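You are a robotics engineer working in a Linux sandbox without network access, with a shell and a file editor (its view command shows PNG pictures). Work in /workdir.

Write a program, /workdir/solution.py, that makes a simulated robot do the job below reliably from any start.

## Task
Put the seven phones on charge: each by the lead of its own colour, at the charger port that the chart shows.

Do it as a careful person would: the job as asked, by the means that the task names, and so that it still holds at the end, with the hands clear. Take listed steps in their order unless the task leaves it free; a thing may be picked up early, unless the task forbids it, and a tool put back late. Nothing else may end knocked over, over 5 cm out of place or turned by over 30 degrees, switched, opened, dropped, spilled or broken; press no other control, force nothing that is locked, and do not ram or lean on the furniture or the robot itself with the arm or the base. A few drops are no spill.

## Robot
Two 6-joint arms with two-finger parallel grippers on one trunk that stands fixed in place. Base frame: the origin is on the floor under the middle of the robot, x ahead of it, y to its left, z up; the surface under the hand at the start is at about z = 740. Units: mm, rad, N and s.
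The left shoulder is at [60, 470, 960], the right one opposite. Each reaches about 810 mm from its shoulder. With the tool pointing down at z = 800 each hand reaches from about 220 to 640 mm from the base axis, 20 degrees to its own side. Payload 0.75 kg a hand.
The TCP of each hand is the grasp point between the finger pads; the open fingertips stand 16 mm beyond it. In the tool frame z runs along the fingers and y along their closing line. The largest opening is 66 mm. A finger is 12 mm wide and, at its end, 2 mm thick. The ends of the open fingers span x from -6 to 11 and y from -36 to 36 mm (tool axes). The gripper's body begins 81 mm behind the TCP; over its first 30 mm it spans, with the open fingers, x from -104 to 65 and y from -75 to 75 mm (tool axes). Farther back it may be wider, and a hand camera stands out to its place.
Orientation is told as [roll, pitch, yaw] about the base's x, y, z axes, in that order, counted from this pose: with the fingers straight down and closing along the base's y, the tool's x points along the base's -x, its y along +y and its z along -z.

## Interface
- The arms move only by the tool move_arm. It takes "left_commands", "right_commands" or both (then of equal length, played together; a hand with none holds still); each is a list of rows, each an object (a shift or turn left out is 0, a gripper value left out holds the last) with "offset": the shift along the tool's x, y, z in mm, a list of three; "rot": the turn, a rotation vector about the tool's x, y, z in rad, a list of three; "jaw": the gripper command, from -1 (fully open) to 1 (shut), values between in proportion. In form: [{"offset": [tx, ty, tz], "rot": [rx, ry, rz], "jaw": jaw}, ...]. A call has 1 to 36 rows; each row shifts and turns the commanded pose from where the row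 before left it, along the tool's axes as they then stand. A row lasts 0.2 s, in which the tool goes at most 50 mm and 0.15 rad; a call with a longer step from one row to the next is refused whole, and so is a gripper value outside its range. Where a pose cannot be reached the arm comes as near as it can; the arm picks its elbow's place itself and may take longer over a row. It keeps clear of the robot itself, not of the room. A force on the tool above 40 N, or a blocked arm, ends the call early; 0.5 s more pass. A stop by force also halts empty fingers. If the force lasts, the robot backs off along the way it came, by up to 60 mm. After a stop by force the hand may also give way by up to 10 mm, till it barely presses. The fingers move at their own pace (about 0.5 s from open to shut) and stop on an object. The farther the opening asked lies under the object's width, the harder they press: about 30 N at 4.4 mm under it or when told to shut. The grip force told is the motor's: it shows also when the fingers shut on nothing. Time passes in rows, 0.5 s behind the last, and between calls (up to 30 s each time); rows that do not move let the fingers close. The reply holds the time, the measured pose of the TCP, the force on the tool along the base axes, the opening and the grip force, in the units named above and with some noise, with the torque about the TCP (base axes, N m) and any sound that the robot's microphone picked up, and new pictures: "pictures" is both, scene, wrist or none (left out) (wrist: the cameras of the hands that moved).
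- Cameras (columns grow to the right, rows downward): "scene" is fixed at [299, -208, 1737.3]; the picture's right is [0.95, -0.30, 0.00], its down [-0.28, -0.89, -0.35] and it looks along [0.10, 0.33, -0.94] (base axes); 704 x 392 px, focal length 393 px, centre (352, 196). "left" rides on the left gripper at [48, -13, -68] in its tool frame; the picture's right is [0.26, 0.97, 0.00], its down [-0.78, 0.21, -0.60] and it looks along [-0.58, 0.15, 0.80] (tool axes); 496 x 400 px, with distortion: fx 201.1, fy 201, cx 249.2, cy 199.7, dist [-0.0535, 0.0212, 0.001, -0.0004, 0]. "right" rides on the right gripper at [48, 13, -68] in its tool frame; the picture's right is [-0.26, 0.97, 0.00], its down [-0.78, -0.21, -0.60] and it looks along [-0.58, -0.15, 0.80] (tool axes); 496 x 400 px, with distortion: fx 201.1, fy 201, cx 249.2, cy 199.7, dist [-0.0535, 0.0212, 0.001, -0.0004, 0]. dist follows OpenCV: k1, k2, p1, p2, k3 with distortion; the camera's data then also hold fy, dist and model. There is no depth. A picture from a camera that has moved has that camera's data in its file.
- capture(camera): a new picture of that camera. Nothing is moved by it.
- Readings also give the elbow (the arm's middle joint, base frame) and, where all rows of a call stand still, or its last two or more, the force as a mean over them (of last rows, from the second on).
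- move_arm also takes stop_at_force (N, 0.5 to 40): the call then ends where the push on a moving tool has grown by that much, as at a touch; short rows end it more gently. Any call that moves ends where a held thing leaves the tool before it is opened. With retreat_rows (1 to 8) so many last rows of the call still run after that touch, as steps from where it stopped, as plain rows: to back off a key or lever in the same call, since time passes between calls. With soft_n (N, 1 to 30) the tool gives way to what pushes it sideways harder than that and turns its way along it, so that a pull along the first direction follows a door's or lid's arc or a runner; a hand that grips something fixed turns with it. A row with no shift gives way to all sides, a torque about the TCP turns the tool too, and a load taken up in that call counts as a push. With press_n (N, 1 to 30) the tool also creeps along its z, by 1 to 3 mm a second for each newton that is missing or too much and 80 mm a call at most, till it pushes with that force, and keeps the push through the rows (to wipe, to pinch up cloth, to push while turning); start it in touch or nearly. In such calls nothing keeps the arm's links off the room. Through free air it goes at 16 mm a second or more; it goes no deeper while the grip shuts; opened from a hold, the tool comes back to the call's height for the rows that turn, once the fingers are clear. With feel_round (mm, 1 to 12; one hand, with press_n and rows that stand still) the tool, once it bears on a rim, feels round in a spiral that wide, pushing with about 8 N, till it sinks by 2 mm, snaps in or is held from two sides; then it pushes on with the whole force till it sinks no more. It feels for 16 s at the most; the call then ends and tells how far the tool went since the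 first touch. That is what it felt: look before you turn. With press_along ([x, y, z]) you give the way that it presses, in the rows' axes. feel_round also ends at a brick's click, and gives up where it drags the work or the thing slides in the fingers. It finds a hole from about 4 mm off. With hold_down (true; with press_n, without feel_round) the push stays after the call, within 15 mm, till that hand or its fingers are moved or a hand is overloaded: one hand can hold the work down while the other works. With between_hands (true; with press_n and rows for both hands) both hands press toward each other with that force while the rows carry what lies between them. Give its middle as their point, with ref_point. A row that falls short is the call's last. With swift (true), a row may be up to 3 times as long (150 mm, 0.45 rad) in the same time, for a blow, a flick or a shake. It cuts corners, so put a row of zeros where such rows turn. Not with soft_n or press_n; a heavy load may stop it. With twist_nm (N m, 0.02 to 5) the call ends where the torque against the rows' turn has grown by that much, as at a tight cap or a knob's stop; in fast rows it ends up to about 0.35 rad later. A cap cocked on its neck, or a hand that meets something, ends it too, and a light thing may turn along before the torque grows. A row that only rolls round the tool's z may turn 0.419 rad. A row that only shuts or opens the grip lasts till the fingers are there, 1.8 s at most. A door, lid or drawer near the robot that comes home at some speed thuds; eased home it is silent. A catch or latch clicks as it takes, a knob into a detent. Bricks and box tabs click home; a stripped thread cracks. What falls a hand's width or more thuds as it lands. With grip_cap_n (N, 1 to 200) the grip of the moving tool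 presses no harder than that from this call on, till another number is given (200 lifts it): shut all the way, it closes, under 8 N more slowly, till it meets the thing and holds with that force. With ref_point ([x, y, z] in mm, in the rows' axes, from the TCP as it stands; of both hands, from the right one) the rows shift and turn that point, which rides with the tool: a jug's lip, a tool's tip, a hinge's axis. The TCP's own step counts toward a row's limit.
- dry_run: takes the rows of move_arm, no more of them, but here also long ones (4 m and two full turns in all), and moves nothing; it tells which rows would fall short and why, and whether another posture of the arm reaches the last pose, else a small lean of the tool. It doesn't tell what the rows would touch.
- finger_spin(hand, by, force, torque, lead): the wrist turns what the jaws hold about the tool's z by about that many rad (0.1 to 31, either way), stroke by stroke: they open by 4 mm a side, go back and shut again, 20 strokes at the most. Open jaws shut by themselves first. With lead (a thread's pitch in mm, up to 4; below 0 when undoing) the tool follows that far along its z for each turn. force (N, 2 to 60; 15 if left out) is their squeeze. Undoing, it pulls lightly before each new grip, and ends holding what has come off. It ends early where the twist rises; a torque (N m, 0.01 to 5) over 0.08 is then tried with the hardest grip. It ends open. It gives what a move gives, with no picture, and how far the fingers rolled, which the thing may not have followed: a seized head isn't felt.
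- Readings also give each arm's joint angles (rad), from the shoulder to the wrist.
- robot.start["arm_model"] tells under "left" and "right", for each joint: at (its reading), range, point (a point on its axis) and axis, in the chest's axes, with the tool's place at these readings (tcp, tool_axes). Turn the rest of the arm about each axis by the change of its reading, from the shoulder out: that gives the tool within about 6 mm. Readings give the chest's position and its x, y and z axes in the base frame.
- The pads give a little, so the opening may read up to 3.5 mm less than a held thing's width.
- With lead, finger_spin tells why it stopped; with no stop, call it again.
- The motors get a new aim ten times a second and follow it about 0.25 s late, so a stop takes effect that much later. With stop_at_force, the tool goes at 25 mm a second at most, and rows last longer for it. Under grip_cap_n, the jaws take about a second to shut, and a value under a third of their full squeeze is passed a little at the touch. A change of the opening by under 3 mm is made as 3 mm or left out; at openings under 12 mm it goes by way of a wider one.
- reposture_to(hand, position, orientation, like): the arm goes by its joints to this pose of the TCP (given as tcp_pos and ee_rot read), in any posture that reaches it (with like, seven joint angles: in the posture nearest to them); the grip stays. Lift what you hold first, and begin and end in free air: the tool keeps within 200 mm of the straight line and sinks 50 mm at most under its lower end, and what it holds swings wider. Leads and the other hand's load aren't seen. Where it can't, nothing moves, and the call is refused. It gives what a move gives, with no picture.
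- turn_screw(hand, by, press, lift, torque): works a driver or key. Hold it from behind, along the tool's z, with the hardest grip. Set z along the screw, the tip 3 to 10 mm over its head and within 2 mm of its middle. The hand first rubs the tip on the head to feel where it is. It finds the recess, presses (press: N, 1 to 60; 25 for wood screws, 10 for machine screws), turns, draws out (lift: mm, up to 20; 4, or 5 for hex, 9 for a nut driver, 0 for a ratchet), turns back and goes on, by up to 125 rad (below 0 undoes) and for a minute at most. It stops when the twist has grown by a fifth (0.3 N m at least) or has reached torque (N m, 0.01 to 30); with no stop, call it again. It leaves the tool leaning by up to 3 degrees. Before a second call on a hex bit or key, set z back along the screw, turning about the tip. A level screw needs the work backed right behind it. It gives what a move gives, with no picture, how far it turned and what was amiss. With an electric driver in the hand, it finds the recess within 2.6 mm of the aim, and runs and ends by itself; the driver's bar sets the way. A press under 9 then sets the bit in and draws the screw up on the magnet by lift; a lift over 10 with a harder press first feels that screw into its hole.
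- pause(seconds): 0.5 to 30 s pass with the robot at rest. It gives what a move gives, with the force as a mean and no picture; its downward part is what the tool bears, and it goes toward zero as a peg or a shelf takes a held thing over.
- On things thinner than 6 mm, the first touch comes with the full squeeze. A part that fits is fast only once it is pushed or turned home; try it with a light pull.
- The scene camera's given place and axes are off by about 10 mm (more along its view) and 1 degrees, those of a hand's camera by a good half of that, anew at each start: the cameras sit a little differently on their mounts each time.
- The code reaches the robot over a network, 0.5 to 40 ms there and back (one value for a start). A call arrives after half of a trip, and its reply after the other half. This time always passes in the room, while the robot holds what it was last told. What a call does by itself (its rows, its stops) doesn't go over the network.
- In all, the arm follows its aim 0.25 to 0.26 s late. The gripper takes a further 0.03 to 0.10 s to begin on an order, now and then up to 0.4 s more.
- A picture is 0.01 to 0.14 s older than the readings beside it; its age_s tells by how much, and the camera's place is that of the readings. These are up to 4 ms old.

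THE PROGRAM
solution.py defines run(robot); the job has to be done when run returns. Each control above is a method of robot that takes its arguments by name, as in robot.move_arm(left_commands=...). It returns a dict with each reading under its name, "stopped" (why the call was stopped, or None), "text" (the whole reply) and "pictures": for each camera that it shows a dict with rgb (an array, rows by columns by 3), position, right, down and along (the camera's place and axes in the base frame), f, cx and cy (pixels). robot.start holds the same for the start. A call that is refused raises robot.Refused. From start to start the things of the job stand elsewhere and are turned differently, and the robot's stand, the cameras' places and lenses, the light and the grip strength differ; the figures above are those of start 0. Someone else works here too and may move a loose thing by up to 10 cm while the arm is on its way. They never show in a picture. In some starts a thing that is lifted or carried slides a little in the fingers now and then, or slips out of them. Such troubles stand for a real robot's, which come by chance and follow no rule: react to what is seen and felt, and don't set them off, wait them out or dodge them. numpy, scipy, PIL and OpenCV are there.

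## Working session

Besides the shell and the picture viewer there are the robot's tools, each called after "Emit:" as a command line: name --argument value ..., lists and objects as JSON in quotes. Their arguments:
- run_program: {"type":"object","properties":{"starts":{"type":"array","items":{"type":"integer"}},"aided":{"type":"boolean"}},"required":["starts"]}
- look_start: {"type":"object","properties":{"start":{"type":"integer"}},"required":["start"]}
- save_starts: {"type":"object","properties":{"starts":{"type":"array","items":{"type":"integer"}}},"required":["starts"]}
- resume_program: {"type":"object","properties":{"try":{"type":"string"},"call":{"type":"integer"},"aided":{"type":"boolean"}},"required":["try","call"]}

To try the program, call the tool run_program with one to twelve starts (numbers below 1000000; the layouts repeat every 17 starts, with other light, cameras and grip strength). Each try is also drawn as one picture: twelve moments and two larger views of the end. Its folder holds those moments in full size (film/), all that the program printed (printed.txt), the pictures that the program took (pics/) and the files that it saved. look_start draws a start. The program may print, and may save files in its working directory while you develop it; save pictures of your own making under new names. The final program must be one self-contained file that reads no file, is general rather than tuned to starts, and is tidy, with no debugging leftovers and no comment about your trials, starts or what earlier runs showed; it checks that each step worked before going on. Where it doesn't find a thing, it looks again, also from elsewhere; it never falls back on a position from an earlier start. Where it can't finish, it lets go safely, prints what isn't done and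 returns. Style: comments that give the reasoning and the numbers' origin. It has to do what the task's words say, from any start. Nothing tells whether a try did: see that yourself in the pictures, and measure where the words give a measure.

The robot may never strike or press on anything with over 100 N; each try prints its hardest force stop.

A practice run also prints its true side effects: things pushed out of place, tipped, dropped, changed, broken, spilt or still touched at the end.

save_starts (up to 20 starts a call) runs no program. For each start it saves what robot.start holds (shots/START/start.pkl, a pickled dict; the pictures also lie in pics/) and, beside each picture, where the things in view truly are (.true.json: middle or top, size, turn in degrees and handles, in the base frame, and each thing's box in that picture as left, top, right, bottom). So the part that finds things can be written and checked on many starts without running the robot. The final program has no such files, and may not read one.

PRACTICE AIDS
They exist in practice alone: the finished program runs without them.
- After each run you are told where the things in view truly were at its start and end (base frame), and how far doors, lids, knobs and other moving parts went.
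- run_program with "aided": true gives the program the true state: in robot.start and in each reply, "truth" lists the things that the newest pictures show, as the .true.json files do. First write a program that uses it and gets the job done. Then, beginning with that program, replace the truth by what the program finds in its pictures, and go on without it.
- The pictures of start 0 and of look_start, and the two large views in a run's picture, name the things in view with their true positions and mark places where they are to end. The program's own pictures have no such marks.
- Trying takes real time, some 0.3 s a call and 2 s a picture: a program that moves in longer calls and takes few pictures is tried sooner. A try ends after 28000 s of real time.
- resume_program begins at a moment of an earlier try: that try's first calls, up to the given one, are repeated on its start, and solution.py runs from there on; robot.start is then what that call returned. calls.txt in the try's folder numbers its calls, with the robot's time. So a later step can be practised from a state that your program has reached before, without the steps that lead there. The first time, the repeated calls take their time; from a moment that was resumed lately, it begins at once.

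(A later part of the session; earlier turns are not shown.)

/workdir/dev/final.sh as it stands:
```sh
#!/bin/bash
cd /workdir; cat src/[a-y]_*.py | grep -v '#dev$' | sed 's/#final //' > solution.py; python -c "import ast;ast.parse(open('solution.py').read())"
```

```bash
cd /workdir && dev/final.sh && wc solution.py && sed -n 1,420p solution.py
```

```text
  2236  15756 119397 solution.py
from collections import Counter, namedtuple
from itertools import combinations, permutations, product

import cv2
import numpy as np
from scipy.spatial.transform import Rotation

X, Y, Z = np.eye(3)
DEG = np.pi / 180
CLIPPED = 248  # grain takes a channel that is at its limit of 255 down to this


# ---------------------------------------------------------------- geometry

def turn(vector):
    return Rotation.from_rotvec(vector).as_matrix()


def turn_vector(matrix):
    return Rotation.from_matrix(matrix).as_rotvec()


def unit(v):
    return v / np.maximum(np.linalg.norm(v, axis=-1, keepdims=True), 1e-9)


class Pose:
    """A frame in its parent: calling it maps points, @ chains frames."""

    def __init__(self, R=np.eye(3), p=(0, 0, 0)):
        self.R, self.p = np.array(R, float), np.array(p, float)

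    def __matmul__(self, other):
        return Pose(self.R @ other.R, self(other.p))

    def __call__(self, points):
        return np.asarray(points, float) @ self.R.T + self.p

    def inv(self):
        return Pose(self.R.T, -self.R.T @ self.p)

    def moved(self, step):
        """Shifted by step[:3] and turned in place by step[3:], in the parent's axes."""
        return Pose(turn(step[3:6]) @ self.R, self.p + step[:3])

    def shifted(self, shift):
        return Pose(self.R, self.p + shift)

    def minus(self, other):
        return np.r_[self.p - other.p, turn_vector(self.R @ other.R.T)]

    @property
    def heading(self):
        """Where the frame's x axis points, as an angle from the parent's."""
        return np.arctan2(self.R[1, 0], self.R[0, 0])

    @property
    def roll(self):
        """How far the frame is turned about its own x axis."""
        return np.arctan2(self.R[2, 1], self.R[2, 2])

    @property
    def level(self):
        return Pose(turn(self.heading * Z), self.p)


def slopes(function, size):
    """Jacobian of function(step) at step = 0."""
    zero = function(np.zeros(size))
    return np.stack([(function(1e-5 * e) - zero) / 1e-5 for e in np.eye(size)], -1)


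def spread(*sigmas):
    """Information matrix of independent errors with these standard deviations."""
    return np.diag(1 / np.hstack(sigmas) ** 2.0)


# ---------------------------------------------------------------- pictures

class Picture:
    def __init__(self, data):
        self.rgb = data["rgb"].astype(np.float32)
        # The strongest channel tells any colour from black, whatever its hue.
        self.value = self.rgb.max(2)
        self.focal = np.array([data["f"], data.get("fy", data["f"])])
        self.centre = np.array([data["cx"], data["cy"]])
        self.dist = np.array(data.get("dist", np.zeros(5)), float)
        axes = np.array([data["right"], data["down"], data["along"]], float).T
        self.told = Pose(Rotation.from_matrix(axes).as_matrix(), data["position"])
        self.likeness = {}

    def pixels(self, points):
        """Camera-frame points to pixels; what is behind or far aside lands outside."""
        xy = np.clip(points[..., :2] / np.maximum(points[..., 2:], 1.0), -2.2, 2.2)
        x, y = xy[..., 0], xy[..., 1]
        k1, k2, p1, p2, k3 = self.dist
        r2 = x * x + y * y
        radial = 1 + r2 * (k1 + r2 * (k2 + r2 * k3))
        bent = np.stack([x * radial + 2 * p1 * x * y + p2 * (r2 + 2 * x * x),
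                         y * radial + p1 * (r2 + 2 * y * y) + 2 * p2 * x * y], -1)
        return np.where((points[..., 2:] > 1.0) & (r2[..., None] < 4), bent * self.focal + self.centre, -1e3)

    def cover(self, solids):
        """Mask of the pixels that these convex solids (camera-frame corners) cover."""
        mask = np.zeros(self.value.shape, np.uint8)
        for corners in solids:
            hull = cv2.convexHull((corners[:, :2] / np.maximum(corners[:, 2:], 1)).astype(np.float32))[:, 0]
            rim = np.concatenate([np.linspace(a, b, 12) for a, b in zip(hull, np.roll(hull, -1, 0))])
            rim /= np.maximum(1, np.linalg.norm(rim, axis=1, keepdims=True) / 1.9)
            uv = self.pixels(10 * np.c_[rim, np.ones(len(rim))])
            cv2.fillPoly(mask, [np.round(8 * uv).astype(np.int32)], 1, shift=3)
        return mask

    def inside(self, uv, margin=3):
        return ((uv > margin) & (uv < np.array(self.value.shape[::-1]) - 1 - margin)).all(-1)


def sample(image, uv, border=cv2.BORDER_REPLICATE):
    """The image at any array of pixel places."""
    flat = uv.reshape(-1, 2)
    grid = np.resize(flat, (len(flat) // 1024 + 1, 1024, 2)).astype(np.float32)
    values = cv2.remap(image, grid, None, cv2.INTER_LINEAR, borderMode=border)
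    return values.reshape((-1,) + image.shape[2:])[:len(flat)].reshape(uv.shape[:-1] + image.shape[2:])


def find_edges(image, uv, normal, reach):
    """Nearest strong edge along each normal: its offset (px) and contrast.

    In a grey image only a rise counts; in a colour image any change does.
    """
    steps = np.arange(-reach - 1.5, reach + 1.6, 0.5)
    line = uv[:, None] + steps[:, None] * normal[:, None]
    across = (normal[:, ::-1] * [1, -1])[:, None]
    profile = sum(sample(image, line + s * across) for s in (-1, 0, 1)) / 3
    rise = profile[:, 4:] + profile[:, 3:-1] - profile[:, 1:-3] - profile[:, :-4]
    if image.ndim == 3:
        rise = np.linalg.norm(rise, axis=2)
    at = steps[2:-2]
    peak = (rise[:, 1:-1] >= rise[:, :-2]) & (rise[:, 1:-1] > rise[:, 2:])
    best = np.argmax(peak * rise[:, 1:-1] / (1 + (at[1:-1] / reach) ** 2), 1) + 1
    n = np.arange(len(uv))
    a, b, c = rise[n, best - 1], rise[n, best], rise[n, best + 1]
    offset = at[best] + 0.25 * (a - c) / np.minimum(a - 2 * b + c, -1e-6)
    found = peak[n, best - 1] & (b > 0)
    return np.where(found, offset, 0), np.where(found, b / 2, 0)


class Edges:
    """Points on a thing's edges, each with the edge's direction and its brighter side."""

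    def __init__(self):
        self.rows = np.zeros((0, 14))

    def line(self, a, b, bright, count, face=(0, 0, 0), room=50.0, tag=0):
        """face: the surface's normal; room: mm to the next edge, which blurs into this one."""
        a, b = np.array(a, float), np.array(b, float)
        rows = [np.r_[a + (b - a) * t, unit(b - a), unit(np.array(bright, float)), face, room, tag]
                for t in (np.arange(count) + 0.5) / count]
        self.rows = np.vstack([self.rows, rows])

    @property
    def points(self):
        return self.rows[:, :3]

    @property
    def tags(self):
        return self.rows[:, 13]

    def project(self, picture, camera):
        """Pixels, normals toward the bright side, and which edges face the camera large enough."""
        view = camera.inv()
        uv = picture.pixels(view(self.points))
        along = unit(picture.pixels(view(self.points + 0.1 * self.rows[:, 3:6])) - uv)
        normal = along[:, ::-1] * [1, -1]
        scale = 10 * ((picture.pixels(view(self.points + 0.1 * self.rows[:, 6:9])) - uv) * normal).sum(1)
        face = self.rows[:, 9:12]
        facing = ((unit(camera.p - self.points) * face).sum(1) > 0.2) | ~face.any(1)
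        shown = picture.inside(uv) & facing & (abs(scale) * self.rows[:, 12] > 2)
        return uv, normal * np.sign(scale)[:, None], shown


# information: what the pictures say of the pose; seated: tags of the edges that sit right;
# share: their part of all edges that should show.
Fit = namedtuple("Fit", "pose information seated share")


def fit_edges(views, guess, prior, reaches, start=None, eye=lambda pose: pose, faint=4.0, bloom=0.2, glare=False):
    """Finds the pose that puts a thing's edges onto those in the pictures.

    views: (picture, image, edges, usable); usable(camera, edges, uv) says what is not hidden.
    eye(pose) is the camera in the thing's frame; prior is the information in the guess.
    """
    pose = start or guess
    for reach in reaches:
        information, pull, seated, count = np.zeros((6, 6)), np.zeros(6), [], 0
        for picture, image, edges, usable in views:
            uv, normal, shown = edges.project(picture, eye(pose))
            if usable:
                shown &= usable(eye(pose), edges, uv)
            if shown.sum() < 3:
                continue
            points, normal = edges.points[shown], normal[shown]
            offset, contrast = find_edges(image, uv[shown], normal, reach)
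            # Overexposed parts spread into their dark neighbours, all by about the same amount.
            glaring = sample(picture.value, uv[shown] + 1.5 * normal) >= CLIPPED
            if glare and glaring.sum() > 40:
                offset -= glaring * min(np.median(offset[glaring]) + 0.2, 0)
            J = slopes(lambda step: (picture.pixels(eye(pose.moved(step)).inv()(points)) * normal).sum(1), 6)
            # Neighbouring points share their errors, so each counts as good to half a pixel only.
            weight = (contrast > faint) * np.minimum(1, contrast / (4 * faint)) / (1 + (offset / (0.3 * reach)) ** 2)
            weight /= max(0.5, 0.25 * reach) ** 2
            # Blur makes bright parts look fatter: each kind of edge may be off as a whole.
            kinds = edges.tags[shown][:, None] == np.unique(edges.tags)
            A = np.c_[J, offset, kinds]
            N = A.T @ (A * weight[:, None])
            N = N[:7, :7] - N[:7, 7:] @ np.linalg.solve(N[7:, 7:] + spread([bloom] * kinds.shape[1]), N[7:, :7])
            information += N[:6, :6]
            pull += N[:6, 6]
            count += shown.sum()
            seated += list(edges.tags[shown][(contrast > 2 * faint) & (abs(offset) < 0.6)])
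        pose = pose.moved(np.linalg.solve(information + prior, pull - prior @ pose.minus(guess)))
    return Fit(pose, information, np.array(seated), len(seated) / max(count, 1))


# ---------------------------------------------------------------- the charging station
# Its frame is the program's world: the origin is on the table under the middle port, x runs
# into the ports and y along them to the left. The sizes (mm) are the station's own, measured
# by triangulation from hand-camera pictures; where it stands is found anew each time.

TABLE_Z = 740.0  # in the base frame, as the robot's description gives it
PORT_PITCH, PORT_Z = 46.0, 20.16
CHARGER_TOP, CHARGER_DEPTH, CHARGER_HALF = 42.2, 42.0, 168.0
PHONE_PITCH, PHONE_X, SOCKET_Z, PHONE_TOP = 84.0, 49.6, 55.83, 61.3
RACK_X, RACK_HALF = 48.0, 305.0
TABLE_EDGE = -290.0  # the table ends just behind this, toward the robot

# Outlines of the numerals on the charger's top (mm to the right, mm behind its face).
# The chart is set in the same type.
DIGITS = {
    1: "-1.5,26.1 -7.2,22.3 -6.9,19.1 -1.9,22 -1.6,7.4 -7,7.3 -6.8,4.1 7.4,4.1 7.3,7.2 2.8,7.3 2.3,8.3 "
       "2.5,25.8",
    2: "-3.8,25.7 -6.7,23.3 -7.8,19.8 -3.8,19.5 -2.2,22.1 0,22.5 2.2,21.3 2.1,18.2 -7.2,9.2 -8.1,4.4 6.8,4.3 "
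       "6.8,7.8 -3.6,7.9 5.6,15.8 6.9,20 5.7,24 1.6,26.2",
    3: "-1.3,26.4 -5.9,24.5 -8.1,20.3 -4.1,19.8 -1.6,22.6 2,21.9 2.2,17.9 -2.7,16.7 -2.6,13.9 2.7,12.8 "
       "2.7,8.3 -1.6,7.3 -4.3,10.5 -8.1,10.2 -7.2,7.1 -4.5,4.8 0.5,4 5.4,5.5 7.3,9.6 6.4,13.3 3.5,15.4 "
       "6.6,18.4 6.5,22.6 3.9,25.4",
    4: "0.6,26.1 -8.5,11.9 -8.4,8.7 1.2,8.6 1.3,4.2 5.2,4.2 5.4,8.4 8.1,8.7 8.1,11.6 5.3,12 5.5,26 / "
       "1.2,21.3 1.3,11.8 -5.2,11.7",
    5: "-6.6,26.1 -7.3,13.8 -3.7,13.7 -1.3,15.2 1.2,15.1 3.1,13.2 3.1,9.8 1.2,7.6 -2.2,7.7 -4.2,10.1 "
       "-8.1,9.7 -6.4,6.1 -2.3,4.1 3.6,4.7 7.2,8.6 7.1,15 3.2,18.8 -3,18.2 -2.8,22 -2,22.6 6.1,22.7 6.3,25.5 "
       "5.3,26.1",
    6: "1.1,26.3 -3,25.5 -5.8,23.1 -7.5,19.1 -7.7,12.1 -5.9,7 -2.5,4.4 2.1,4.3 5.8,6.5 7.2,10.5 6.6,15 "
       "4,17.7 0.3,18.3 -3.6,16.6 -3,20.2 -1.3,22.4 1.1,22.4 3.2,20.5 6.7,21.2 4.9,24.8 / -0.8,14.9 1.9,14.3 "
       "3,11.8 2.5,8.6 0.2,7.3 -2.1,8 -3.3,10.3 -3.1,13.5",
    7: "7,26.2 -6.5,26.3 -7.8,25.5 -7.7,22.4 2.7,22.3 -3.1,12.1 -4.7,4.3 -0.4,4.3 1.3,12.5 7.2,22.9",
}
DIGITS = {n: [np.array([p.split(",") for p in loop.split()], float) for loop in text.split("/")]
          for n, text in DIGITS.items()}
DIGIT_MIDDLE = 15.2


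def port_place(number):
    return np.array([0, PORT_PITCH * (4 - number), PORT_Z])


def socket_place(slot):
    """Socket of the phone in this slot of the rack, counted from 0 at the left."""
    return np.array([PHONE_X, PHONE_PITCH * (3 - slot), SOCKET_Z])


def station_edges():
    edges = Edges()

    def frame(middle, width, height, inward, corner, counts, room, tag):
        for s in (1, -1):
            w, h = (width / 2 - corner) * Y, (height / 2 - corner) * Z
            top, side = middle + s * height / 2 * Z, middle + s * width / 2 * Y
            edges.line(top - w, top + w, -inward * s * Z, counts[0], -X, room, tag)
            edges.line(side - h, side + h, -inward * s * Y, counts[1], -X, room, tag + 0.5)

    for number, loops in DIGITS.items():
        port = port_place(number)
        foot = port[1] * Y
        frame(port, 28.22, 16.32, 1, 2.0, (8, 5), 5.7, 0)  # light bezel
        frame(port, 13.34, 5.73, -1, 1.0, (4, 2), 3.3, 1)  # dark mouth
        edges.line(foot - 23 * Y, foot + 23 * Y, -Z, 4, -X, 7, 2)
        for loop in loops:
            top = foot + np.c_[loop[:, 1], -loop[:, 0], np.full(len(loop), CHARGER_TOP)]
            # The face repeats the numeral at 0.45 of that size.
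            face = foot + np.c_[0 * loop[:, 0], -0.446 * loop[:, 0], 28.66 + 0.446 * loop[:, 1]]
            for outline, normal, room, tag in ((top, Z, 4.0, 3), (face, -X, 2.0, 4)):
                for a, b in zip(outline, np.roll(outline, -1, 0)):
                    length = np.linalg.norm(b - a)
                    if length > 1.5:
                        edges.line(a, b, np.cross(normal, b - a), max(1, int(length / 3)), normal, room,
                                   tag + 0.5 * (abs(b - a)[1] < 0.7 * length))
        socket = socket_place(number - 1)
        frame(socket, 9.12, 3.1, -1, 0.8, (4, 2), 2.2, 5)
        top = np.array([0, socket[1], PHONE_TOP])
        edges.line(top + [52.95, -22, 0], top + [52.95, 22, 0], -X, 10, Z, 4, 6)  # screen in its case
        for s, x in ((1, 74.37), (-1, 104.15)):  # white label on the screen
            edges.line(top + [62, 31.75 * s, 0], top + [125, 31.75 * s, 0], s * Y, 8, Z, 4, 7)
            edges.line(top + [76, 21.39 * s, 0], top + [102, 21.39 * s, 0], -s * Y, 6, Z, 4, 8)
            edges.line(top + [x, -19, 0], top + [x, 19, 0], s * X, 8, Z, 4, 9)
    return edges


STATION = station_edges()


def behind_charger(eye, points):
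    """Which points the charger hides from the eye."""
    x, z = points[:, 0], points[:, 2]
    over = [z + (eye[2] - z) * (x - rim) / np.maximum(x - eye[0], 1) for rim in (2, CHARGER_DEPTH - 2)]
    return (x > CHARGER_DEPTH + 3) & (np.minimum(*over) < CHARGER_TOP) & (abs(points[:, 1]) < CHARGER_HALF)


def on_station(eye, points):
    """Which points lie under or, from the eye, behind the charger or the rack."""
    covered, height = False, points[..., 2:]
    for front, half, top in ((0, CHARGER_HALF, CHARGER_TOP), (RACK_X, RACK_HALF, PHONE_TOP)):
        for z in (height, (height + top) / 2, top):
            at = points + (eye - points) * (z - height) / (eye[2] - height)
            covered = covered | ((at[..., 0] > front) & (abs(at[..., 1]) < half) & (height[..., 0] < top))
    return covered


def numeral_scores(flat, squeezes, rows, columns):
    """How well each numeral matches at each place of a flattened view, within so many pixels round it.

    Each squeeze is a matrix that takes the outline's millimetres to pixels.
    """
    padded = cv2.copyMakeBorder(flat, rows, rows, columns, columns, cv2.BORDER_REPLICATE)
    scores = {}
    for number, loops in DIGITS.items():
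        maps = []
        for squeeze in squeezes:
            outline = [(loop - [0, DIGIT_MIDDLE]) @ squeeze * [1, -1] + [columns, rows] for loop in loops]
            stamp = np.zeros((8 * rows + 4, 8 * columns + 4), np.float32)
            cv2.fillPoly(stamp, [np.round(4 * loop + 1.5).astype(np.int32) for loop in outline], 1)
            stamp = cv2.resize(stamp, None, fx=0.25, fy=0.25, interpolation=cv2.INTER_AREA)
            maps.append(cv2.matchTemplate(padded, cv2.GaussianBlur(stamp, (0, 0), 0.8), cv2.TM_CCOEFF_NORMED))
        scores[number] = np.max(maps, 0)
    return scores


def search_station(picture, camera, hidden):
    """Possible poses of the camera in the station's frame, given its rough pose in the base's.

    Ports and phones repeat, so only the numerals tell which part of the station is in view.
    They are sought in a top view, which the arm's error of some degrees stretches and shears.
    """
    x, y = np.meshgrid(np.arange(700, 320, -1.0), np.arange(450, -300, -1.0), indexing="ij")
    uv = picture.pixels(camera.inv()(np.stack([x, y, np.full_like(x, TABLE_Z + CHARGER_TOP)], -1)))
    top = sample(picture.value, uv)
    clear = picture.inside(uv) & (sample(hidden, uv) == 0) & (cv2.blur(top ** 2, (15, 15)) - cv2.blur(top, (15, 15)) ** 2 > 100)
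    squeezes = [np.array([[1, 0], [shear, tall]]) * size
                for size in (0.88, 1, 1.14) for tall in (0.88, 1.14) for shear in (-0.15, 0.15)]
    pixels, scores = [], []
    for score in numeral_scores(top, squeezes, 15, 15).values():
        best = np.unravel_index(np.argmax(score * clear), score.shape)
        pixels.append(uv[best])
        scores.append(score[best])
    pixels = np.array(pixels)
    middles = np.array([[DIGIT_MIDDLE, port_place(n)[1], CHARGER_TOP] for n in DIGITS])
    prior = spread([300] * 3, [4 * DEG] * 3)

    def through(chosen, guess):
        pose = guess
        for _ in range(8):
            def misses(step):
                return (picture.pixels(pose.moved(step).inv()(middles[chosen])) - pixels[chosen]).ravel()
            J = slopes(misses, 6)
            pose = pose.moved(-np.linalg.solve(J.T @ J + prior, J.T @ misses(np.zeros(6)) + prior @ pose.minus(guess)))
        return pose

    groups = {}
    for pair in combinations(np.argsort(scores)[-5:], 2):
        ray = camera.R @ np.r_[(pixels[pair[0]] - picture.centre) / picture.focal, 1]
        guess = Pose(camera.R, middles[pair[0]] + ray * (camera.p[2] - TABLE_Z - CHARGER_TOP) / min(ray[2], -0.1))
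        pose = through(list(pair), guess)
        if np.linalg.norm(pose.minus(guess)[3:]) < 15 * DEG:
            agree = np.linalg.norm(picture.pixels(pose.inv()(middles)) - pixels, axis=1) < 6
            groups[tuple(np.flatnonzero(agree))] = guess
    poses = [through(list(group), groups[group]) for group in sorted(groups, key=len)[-2:] if len(group) > 1]
    # A row of points leaves the turn about that row open.
    return [Pose(turn(pitch * Y), middles[3]) @ pose.shifted(-middles[3])
            for pose in poses for pitch in np.arange(-6, 7, 3) * DEG]


# ---------------------------------------------------------------- the hand as its camera sees it

def nominal_mount(side):
    """The hand camera in the tool frame, as the robot's description gives it."""
    s = 1 if side == "left" else -1
    axes = np.array([[0.256 * s, 0.9667, 0], [-0.7756, 0.2054 * s, -0.597], [-0.5771, 0.1527 * s, 0.8023]])
    return Pose(Rotation.from_matrix(axes.T).as_matrix(), [47.6, -12.8 * s, -67.9])


def finger_edges(side, opening):
    """The straight stretches of the fingers' outline in the tool frame (measured in pictures)."""
    edges = Edges()
    for s in (1, -1):
        def at(x, y, z):
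            return np.array([x, s * (y + opening / 2 - 0.12), z])
        # The camera sits over one finger, whose inner side shows only when it is wide open.
        if (s == 1) == (side == "left") or opening > 60:
            edges.line(at(-0.42, 0, 16), at(-18.73, 5.1, -34), [-1, -s, 0], 25)
            edges.line(at(1.5, 0, 16), at(7, 0, 16), [0, -s, 1], 5)
        edges.line(at(9.29, 2.14, 16), at(15.27, 15.29, -14), [1, 0, 1], 20)
    return edges


# Two convex solids round a finger's blade and knuckle, with y counted from its inner face.
FINGER = [np.array([[-0.4, -0.1, 16], [9.3, -0.1, 16], [9.3, 2, 16], [-24, 7, -50], [19.7, 4.9, -23.8],
                    [17.8, 20, -27.3], [20.7, 28.1, -43.5], [-30.8, 75, -37.5]]),
          np.array([[10, 9, -22.3], [11.8, 24.5, -32.4], [28.1, 7, -48.4], [32.1, 21.4, -55], [-33, 85, -55],
                    [-21.2, 5.8, -55], [4, 28, -24.7], [25.9, 28.8, -43.9], [-20, 8, -90], [-30, 85, -90]])]
```

```bash
cd /workdir && sed -n 420,800p solution.py
```

```text
def finger_mask(picture, mount, opening, sides=(1, -1)):
    view = mount.inv()
    return picture.cover([view((part + opening / 2 * Y) * [1, s, 1]) for part in FINGER for s in sides])


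def fit_mount(side, shots):
    """Where the camera really sits on the hand, from (picture, opening) pairs; None if unsure."""
    nominal = nominal_mount(side)
    views = [(picture, picture.value, finger_edges(side, opening), None) for picture, opening in shots]
    shifts = np.mgrid[-16:17:2, -16:17:2, -18:19:3].reshape(3, -1).T
    score = -1e-4 * (shifts ** 2).sum(1)
    for picture, image, edges, _ in views:
        _, normal, _ = edges.project(picture, nominal)
        uv = picture.pixels(nominal.inv()(edges.points - shifts[:, None]))
        tone = cv2.GaussianBlur(np.log(image + 20), (0, 0), 2)
        score = score + (sample(tone, uv + 4 * normal) - sample(tone, uv - 4 * normal)).mean(1)
    fits = [fit_edges(views, nominal.shifted(shifts[i]), spread([8] * 3, [0.6 * DEG] * 3), (8, 6, 4, 3, 2, 2, 1.5))
            for i in np.argsort(-score)[:3]]
    best = max(fits, key=lambda fit: fit.share)
    return best.pose if best.share > 0.7 else None


# ---------------------------------------------------------------- colours and plugs

# The leads' colours in a picture that is balanced so that the table's wood reads WOOD.
WOOD = np.array([200.0, 165.0, 110.0])
COLOURS = {"red": (200, 64, 60), "white": (237, 237, 237), "green": (76, 156, 88), "yellow": (226, 192, 62),
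           "blue": (68, 108, 195), "purple": (135, 88, 174), "orange": (228, 116, 58)}


def tint(rgb):
    """Place on the colour wheel, the same in light and shade."""
    r, g, b = np.moveaxis(np.asarray(rgb, np.float32), -1, 0)
    return np.stack([r - g, (r + g - 2 * b) / 3 ** 0.5], -1) / (r + g + b + 10)[..., None]


def wood_in(picture):
    """The table's colour in this picture, or None if little of it shows."""
    r, g, b = picture.rgb.reshape(-1, 3).T
    wood = (r > 0.98 * g) & (r < 1.45 * g) & (g > 1.2 * b) & (g < 2 * b) & (b > 35)
    if wood.mean() < 0.1:
        return None
    # Overexposed, the wood has only its blue left to tell how bright it is.
    colour = np.median(picture.rgb.reshape(-1, 3)[wood], 0)
    return np.where(colour < CLIPPED, colour, WOOD * colour[2] / WOOD[2])


def unlikeness(picture, rgb, palest=0.72, deepest=1.5, brightest=1.1):
    """How far each pixel lies from a colour. Sheen pales that and shade deepens it, along a ray on the wheel."""
    # A clipped channel may be as bright as this colour would have it, going by the other channels.
    mended, spoilt = picture.balanced.copy(), picture.value >= CLIPPED
    pixels, sound = mended[spoilt], picture.rgb[spoilt] < CLIPPED
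    light = np.minimum((pixels * sound).sum(1) / (sound @ rgb + 1e-6), brightest)
    mended[spoilt] = np.maximum(pixels, ~sound * np.outer(light, rgb))
    here, ray = tint(mended), tint(rgb)
    depth = np.clip(here @ ray / (ray @ ray + 1e-6), palest, deepest)
    return np.hypot(here[..., 0] - depth * ray[0], here[..., 1] - depth * ray[1])


def likeness(picture, colour):
    """From -1 to 1: how surely each pixel has this colour."""
    if not picture.likeness:
        distances = {name: unlikeness(picture, rgb) for name, rgb in COLOURS.items()}
        distances["wood"] = unlikeness(picture, WOOD, 0.85, 1.2, 1.4)
        for name, rgb in COLOURS.items():
            margin = np.min([far for rival, far in distances.items() if rival != name], 0) - distances[name]
            # Black things have any tint, and bare metal has that of white.
            lit = (picture.balanced.max(-1) / max(rgb) - (0.45 if name == "white" else 0.25)) / 0.1
            picture.likeness[name] = np.clip(np.minimum(margin / 0.05, lit), -1, 1).astype(np.float32)
    return picture.likeness[colour]


def lead_likeness(picture, colour):
    """The same, less what only passes for this lead: bare tongues, and other leads' rims blurred into the wood."""
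    like = likeness(picture, colour).copy()
    rims = {"orange": ["red"], "purple": ["blue"], "white": ["blue", "purple", "green"], "yellow": ["green"]}
    for other in rims.get(colour, []):
        like[cv2.dilate(likeness(picture, other), np.ones((5, 5))) > np.maximum(like - 0.9, -0.3)] = -1
    if colour == "white":
        _, labels, boxes, _ = cv2.connectedComponentsWithStats((like > 0).astype(np.uint8))
        like[(boxes[:, 2:4].max(1) < 18)[labels]] = -1
    return like


# A plug's frame: the origin is where the tongue leaves the body, x runs out along the tongue.
# The bodies are boxes with rounded edges; sizes in mm as measured in pictures.
Plug = namedtuple("Plug", "name length width height tongue tip_width tip_height")
WIDE = Plug("wide", 27.3, 16.4, 8.75, 9.0, 12.0, 2.7)
NARROW = Plug("narrow", 25.5, 12.7, 8.0, 6.5, 8.3, 0.7)
BARE = Plug("bare", 0.0, 4.0, 4.0, 0.0, 0.0, 0.0)  # a spot on the cord, for taking hold there
ROOT, TIP = 1, 2  # tags of the edges where the tongue comes into view and where it ends
ROUNDING, SLEEVE, CORD = 1.15, 10.0, 390.0  # edge radius; lengths of the cord's sleeves and of the cord


def corners(low, high):
    return np.array([[x, y, z] for x in (low[0], high[0]) for y in (low[1], high[1]) for z in (low[2], high[2])], float)


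def body_corners(plug, grown=0.0):
    half = np.array([0, plug.width / 2, plug.height / 2]) + grown
    return corners(-half - plug.length * X, half)


def plug_outline(plug, eye, without=None):
    """The outline as seen from `eye` (plug frame), less where the cord crosses it and less one tag."""
    edges, axes = Edges(), np.eye(3)
    half = np.array([plug.length, plug.width, plug.height]) / 2 - ROUNDING
    for a, b, c in ((0, 1, 2), (1, 2, 0), (2, 0, 1)):
        for s, t in ((1, 1), (1, -1), (-1, 1), (-1, -1)):
            core = s * half[b] * axes[b] + t * half[c] * axes[c] - plug.length / 2 * X
            view = (eye - core) * (1 - axes[a])
            lean = ROUNDING / max(np.linalg.norm(view), ROUNDING)
            for side in (1, -1):
                out = lean * unit(view) + side * np.sqrt(1 - lean ** 2) * np.cross(axes[a], unit(view))
                if out[b] * s > 0 and out[c] * t > 0:
                    middle, reach = core + ROUNDING * out, (half[a] - 0.3) * axes[a]
                    edges.line(middle - reach, middle + reach, -out, int(2 * half[a]))
    tip, half = np.array([plug.tongue, 0, plug.tip_height / 2]), plug.tip_width / 2
    # Seen flatly from behind, the body hides the whole tongue.
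    sight = tip + (eye - tip) * (plug.height / 2 - tip[2]) / max(eye[2] - tip[2], 1)
    if sight[0] > 0.7:
        edges.tags[(edges.points[:, 0] > -ROUNDING) & (abs(edges.points[:, 1] - sight[1]) < half)] = ROOT
        edges.line(tip - 0.9 * half * Y, tip + 0.9 * half * Y, -X, int(2 * half), tag=TIP)
    rays = unit(eye - edges.points)
    cord = np.outer(np.linspace(-plug.length - SLEEVE - 10, -plug.length - 1, 12), X)
    apart = np.linalg.norm(np.cross(cord[:, None] - edges.points, rays), axis=2).min(0)
    edges.rows = edges.rows[(apart > 4) & (edges.tags != without)]
    return edges


def fit_plug(picture, camera, colour, plug, guess, prior, reach=4.0, hidden=None):
    """Refines a plug's pose in the frame that `camera` is given in."""
    hidden = cv2.dilate(picture.fingers if hidden is None else hidden, np.ones((3, 3)), iterations=2)

    def eye(pose):
        return pose.inv() @ camera

    def usable(_camera, _edges, uv):
        return sample(hidden, uv) == 0

    # The colour's likeness pulls in from afar; the picture's own edges are then more exact.
    like = 50 * cv2.GaussianBlur(likeness(picture, colour), (0, 0), 1)
    fits = []
    # A bright tongue passes for part of a white body, a dull one does not; both are tried.
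    for vague, exact in ((TIP, None), (ROOT, None)) if colour == "white" else ((TIP, TIP),):
        pose = guess
        for image, reaches, without in ((like, (reach, reach), vague), (like, (3, 2), vague),
                                        (picture.balanced, (1.5, 1.5, 1.2), exact)):
            views = [(picture, image, plug_outline(plug, eye(pose).p, without), usable)]
            fit = fit_edges(views, guess, prior, reaches, pose, eye, faint=6.0, bloom=0.15)
            pose = fit.pose
        fits.append(fit)
    return max(fits, key=lambda fit: fit.share)


def overspill(picture, camera, colour, plug, pose):
    """Along what part of the outline the colour goes on outside it, as when one face passes for the body."""
    eye = pose.inv() @ camera
    uv, inward, _ = plug_outline(plug, eye.p).project(picture, eye)
    return (sample(likeness(picture, colour), uv - 3 * inward) > 0).mean()


def fit_lying(picture, camera, colour, plug, guess):
    """Refines the pose of a loose plug, seen from behind; a twisted cord may have rolled it any way."""
    level, ray = turn(guess.heading * Z), camera.p - guess.p
    axes = np.kron(np.eye(2), level)
    best = fit_plug(picture, camera, colour, plug, guess, spread(4, 4, 2, 5 * DEG, 5 * DEG, 6 * DEG), 10)
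    # The right roll seats nine tenths of the outline; a wrong one, or a plug under a cord, four fifths at most.
    bar = max(best.share - overspill(picture, camera, colour, plug, best.pose) + 0.08, 0.84)
    for roll in np.array([35, -35, 65, -65, 90] if bar < 1 else []) * DEG:
        height = (plug.width * abs(np.sin(roll)) + plug.height * np.cos(roll)) / 2
        rolled = Pose(level @ turn(roll * X), guess.p + ray * (height - guess.p[2]) / ray[2])
        prior = axes @ spread(4, 4, 1.5, 15 * DEG, 5 * DEG, 8 * DEG) @ axes.T
        fit = fit_plug(picture, camera, colour, plug, rolled, prior, 7)
        if (score := fit.share - overspill(picture, camera, colour, plug, fit.pose)) > bar:
            best, bar = fit, score
    # Upside down, a plug is just the same.
    return best._replace(pose=best.pose @ Pose(turn(np.pi * (best.pose.R[2, 2] < 0) * X)))


class Sighting(namedtuple("Sighting", "score plug pose")):
    @property
    def middle(self):
        return self.pose(-self.plug.length / 2 * X)


def match_body(patch, colour, slant, roll):
    """Score and pose of a plug's middle in a top view of likeness, 1 px to the mm, about its centre."""
    plug = Plug("either", *(np.add(WIDE[1:], NARROW[1:]) / 2))
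    matches = []
    for heading in np.arange(0, 360, 10) * DEG:
        pose = Pose(turn(heading * Z)) @ Pose(turn(roll * X), plug.length / 2 * X)

        def shape(points):
            flat = pose(points)[:, :2] - pose(points)[:, 2:] * slant
            hull = cv2.convexHull(np.round(8 * (flat[:, ::-1] + 45)).astype(np.int32))
            return cv2.fillConvexPoly(np.zeros((91, 91), np.uint8), hull, 1, shift=3) > 0

        body, rim = shape(body_corners(plug, -1.0)), shape(body_corners(plug, 3.0))
        # The cord tells the back from the front.
        cord = shape(corners([-plug.length - SLEEVE - 5, -1, -1], [-plug.length, 1, 1])) & ~body
        rim &= ~shape(body_corners(plug, 1.0)) & ~shape(corners([-plug.length - SLEEVE, -4, -3], [0, 4, 3]))
        if colour == "white":
            rim &= ~shape(corners([0, -6, -2], [plug.tongue, 6, 2]))
        kernel = 0.45 * body / body.sum() - 0.4 * rim / rim.sum() + 0.15 * cord / max(cord.sum(), 1)
        score = cv2.matchTemplate(patch, kernel.astype(np.float32), cv2.TM_CCORR)
        i, j = np.unravel_index(np.argmax(score), score.shape)
        matches.append((float(score[i, j]), Pose(pose.R, [i - 15, j - 15, 0])))
    return max(matches, key=lambda match: match[0])


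def table_view(picture, camera, points, steep):
    """Pixels of points on the table, and which of them show, at an elevation whose sine is over `steep`."""
    uv = picture.pixels(camera.inv()(points))
    rays = camera.p - points
    return uv, (picture.inside(uv) & (sample(picture.fingers, uv) == 0) & (unit(rays)[..., 2] > steep)
                & (np.linalg.norm(rays, axis=-1) < 380) & ~on_station(camera.p, points))


def shows(picture, camera, colour, plug, pose):
    """Whether the plug's colour fills most of what should show of its top."""
    top = np.mgrid[2 - plug.length:-2:10j, -4:4:5j, 3:4].reshape(3, -1).T
    uv = picture.pixels(camera.inv()(pose(top)))
    uv = uv[picture.inside(uv) & (sample(picture.fingers, uv) == 0)]
    return len(uv) > 0 and (sample(likeness(picture, colour), uv) > 0).mean() > 0.4


def spot_plugs(picture, camera, colour, kinds, around, covered, level=0.0, roll=0.0):
    """Plugs of this colour within 170 mm of `around`, best first, that lie at this level, flat or on their sides."""
    low, height = around - 170, level + (7.0 if roll else 4.0)
    x, y = np.mgrid[:340, :340]
    ground = np.stack([x + low[0], y + low[1], np.full(x.shape, height)], -1)
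    # Flatter than 20 degrees, or from afar, a plug is too few pixels to judge.
    uv, seen = table_view(picture, camera, ground, steep=0.33)
    seen &= (sample(covered, uv) == 0) & (ground[..., 0] > TABLE_EDGE)
    if level:
        seen &= (ground[..., 0] > -25) & (abs(ground[..., 1]) < CHARGER_HALF + 15)
    like = np.pad(sample(likeness(picture, colour), uv) * seen, 70)
    # Cords are 4 mm thick and vanish under this opening; bodies do not.
    disc = cv2.getStructuringElement(cv2.MORPH_ELLIPSE, (7, 7) if roll else (9, 9))
    lumps = cv2.morphologyEx((like > 0).astype(np.uint8), cv2.MORPH_OPEN, disc)
    sightings = []
    for _ in range(8):
        if not lumps.any():
            break
        i, j = np.unravel_index(np.argmax(cv2.blur(lumps.astype(np.float32), (15, 15)) * lumps), lumps.shape)
        middle = np.array([low[0] + i - 70, low[1] + j - 70, height])
        ray = camera.p - middle
        score, match = match_body(like[i - 60:i + 61, j - 60:j + 61], colour, ray[:2] / ray[2], roll)
        cv2.circle(lumps, (int(j), int(i)), 12, 0, -1)
        cv2.circle(lumps, (int(j + match.p[1]), int(i + match.p[0])), 20, 0, -1)
        if score > 0.55:
            # Colour bleeds too much to tell the two kinds apart; their edges do it.
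            fits = {plug: fit_plug(picture, camera, colour, plug, match.shifted(middle) @ Pose(p=plug.length / 2 * X),
                                   spread(3, 3, 1, 3 * DEG, 3 * DEG, 10 * DEG)) for plug in kinds}
            plug = max(fits, key=lambda kind: fits[kind].share)
            sightings.append(Sighting((score + fits[plug].share) / 2, plug, fits[plug].pose @ Pose(turn(-roll * X))))
    # One body also matches, less well, when it is taken the wrong way round or half off.
    sightings.sort(key=lambda sighting: -sighting.score)
    return [one for k, one in enumerate(sightings) if one.score > 0.55
            and all(np.linalg.norm(one.middle - better.middle) > 14 for better in sightings[:k])]


def trace_cord(picture, camera, colour, start, headings):
    """The way of a cord over the table, in 5 mm steps, from a point on it for as far as it shows.

    A beam search keeps the smooth ways that stay on the cord's colour; so it goes straight on at crossings.
    """
    # A step on the cord gains 1, one on bare wood loses 0.7, and one where it may be hidden loses little.
    hidden = picture.fingers | (np.max([likeness(picture, other) for other in COLOURS], 0) > 0)
    gains = np.clip(lead_likeness(picture, colour) + 0.3, np.where(hidden, -0.1, -0.7), 1).astype(np.float32)
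    gains[[0, -1]] = gains[:, [0, -1]] = -0.1
    start = camera.p + (start - camera.p) * (camera.p[2] - 2) / (camera.p[2] - start[2])
    bends = np.arange(-24, 25, 8) * DEG
    paths, scores = np.tile(start, (len(headings), 1, 1)), np.zeros(len(headings))
    best = 0, paths[0]
    for _ in range(int(CORD / 5)):
        parent = np.repeat(np.arange(len(paths)), len(bends))
        headings = (headings[:, None] + bends).ravel()
        heads = paths[parent, -1] + 5 * np.c_[np.cos(headings), np.sin(headings), 0 * headings]
        walked = (np.linalg.norm(paths[parent] - heads[:, None], axis=2) < 4).any(1)
        gain = np.where(walked, -0.5, sample(gains, picture.pixels(camera.inv()(heads))))
        scores = scores[parent] + gain - 2 * np.resize(bends, len(heads)) ** 2
        ranked = np.argsort(-scores)
        _, firsts = np.unique(np.c_[heads[:, :2] / 2, headings / 0.2][ranked].round(), axis=0, return_index=True)
        keep = ranked[np.sort(firsts)[:300]]
        paths = np.concatenate([paths[parent[keep]], heads[keep, None]], 1)
        headings, scores = headings[keep], scores[keep]
        if scores[0] > best[0]:
            best = scores[0], paths[0]
    return best[1]


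def crossings(picture, camera, colour, way, other):
    """The millimetres along a lead's way at which another lead shows in its stead."""
    fine = np.linspace(way[:-1], way[1:], 5, endpoint=False, axis=1).reshape(-1, 3)
    across = np.cross(Z, unit(np.gradient(fine, axis=0)))
    uv = picture.pixels(camera.inv()(fine + np.array([0, -1, 1])[:, None, None] * across))
    gone = sample(likeness(picture, colour), uv).max(0) < 0
    gone &= picture.inside(uv[0]) & (sample(picture.fingers, uv[0]) == 0)
    return np.flatnonzero(gone & (sample(lead_likeness(picture, other), uv[0]) > 0.2))


# ---------------------------------------------------------------- the chart and the phones' colours

def chart_votes(picture, camera):
    """(colour, port number) for each column of the chart that can be read in this picture."""
    # The chart leans back by 30 degrees from the rack's rear edge; it is flattened at 2 mm a pixel.
    up, y = np.meshgrid(np.arange(300, -60, -2.0), np.arange(400, -400, -2.0), indexing="ij")
    uv = picture.pixels(camera.inv()(np.stack([220 + up * np.sin(30 * DEG), y, 60 + up * np.cos(30 * DEG)], -1)))
    clear = picture.inside(uv) & (sample(picture.fingers, uv) == 0)
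    flat = sample(picture.value, uv)
    # A column is a light numeral 41 mm tall on a dark card and, 85 mm below it, a phone 39 by 67 mm.
    whole = cv2.erode(clear.astype(np.uint8), np.ones((72, 24)), anchor=(12, 12), borderValue=0)
    contrast = cv2.blur(flat ** 2, (21, 21)) - cv2.blur(flat, (21, 21)) ** 2 > 400
    scores = numeral_scores(flat, [size * np.eye(2) for size in (0.82, 0.9, 0.98)], 12, 9)
    rival = cv2.dilate(np.max(list(scores.values()), 0), np.ones((15, 15)))
    for number, score in scores.items():
        i, j = np.unravel_index(np.argmax(score * whole * contrast), score.shape)
        if whole[i, j] and score[i, j] > 0.75 and score[i, j] == rival[i, j]:
            icon = uv[i + 24:i + 60, j - 11:j + 12]
            shares = {colour: (sample(likeness(picture, colour), icon) > 0).mean() for colour in COLOURS}
            # A coloured frame fills a third of this box; white paper shows round all of them.
            shares["white"] = 0.1 if shares["white"] > 0.3 else 0
            colour = max(shares, key=shares.get)
            if shares[colour] >= 0.1:
                yield colour, number


def phone_votes(picture, camera):
    """(colour, slot) for each phone whose case shows round its screen in this picture."""
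    rim = np.array([[51.3, y, PHONE_TOP] for y in range(-20, 21, 8)]
                   + [[x, y, PHONE_TOP] for x in range(62, 110, 8) for y in (-33.5, 33.5)])
    for slot in range(len(COLOURS)):
        uv = picture.pixels(camera.inv()(rim + socket_place(slot) * Y))
        shown = picture.inside(uv) & (sample(picture.fingers, uv) == 0)
        for colour in COLOURS:
            if (shown & (sample(likeness(picture, colour), uv) > 0)).sum() > max(shown.sum(), 12) / 2:
                yield colour, slot


def settle(votes, numbers, unread):
    """Each colour's number, if the votes give all but `unread` colours their own beyond doubt; else None."""
    result = {}
    for colour in COLOURS:
        own = Counter(number for name, number in votes if name == colour)
        if own and 3 * max(own.values()) > 2 * own.total():
            result[colour] = max(own, key=own.get)
    spare = set(numbers) - set(result.values())
    if len(spare) == len(COLOURS) - len(result) <= unread:
        return {colour: result[colour] if colour in result else spare.pop() for colour in COLOURS}
    return None


# ---------------------------------------------------------------- the arms

DOWN = np.diag([-1.0, 1.0, -1.0])  # the tool's axes with the fingers straight down
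PALM = np.array([[x, y, -81.0] for x in (-104, 65) for y in (-75, 75)])  # where the gripper's body begins
JOINTS = [0, 1, 3, 4, 5, 6]  # the third of the seven readings belongs to no joint


def aim(point, lean, heading=0.0):
    """A hand pose whose fingers lean forward from straight down and face along `heading`."""
    return Pose(turn(heading * Z) @ turn(-lean * Y) @ DOWN, point)


class Chain:
    """One arm's kinematics, from the robot's own model."""

    def __init__(self, start, side):
        model = start["arm_model"][side]
        chest = np.array(start["chest position"])
        self.at = np.array(model["at"])[JOINTS]
        self.limits = np.array(model["range"])[JOINTS]
        self.points = np.array(model["point"])[JOINTS] + chest
        self.axes = unit(np.array(model["axis"])[JOINTS])
        self.tool = Pose(Rotation.from_matrix(np.array(model["tool_axes"]).T).as_matrix(), model["tcp"] + chest)

    def forward(self, q):
        """Tool pose and its Jacobian."""
```

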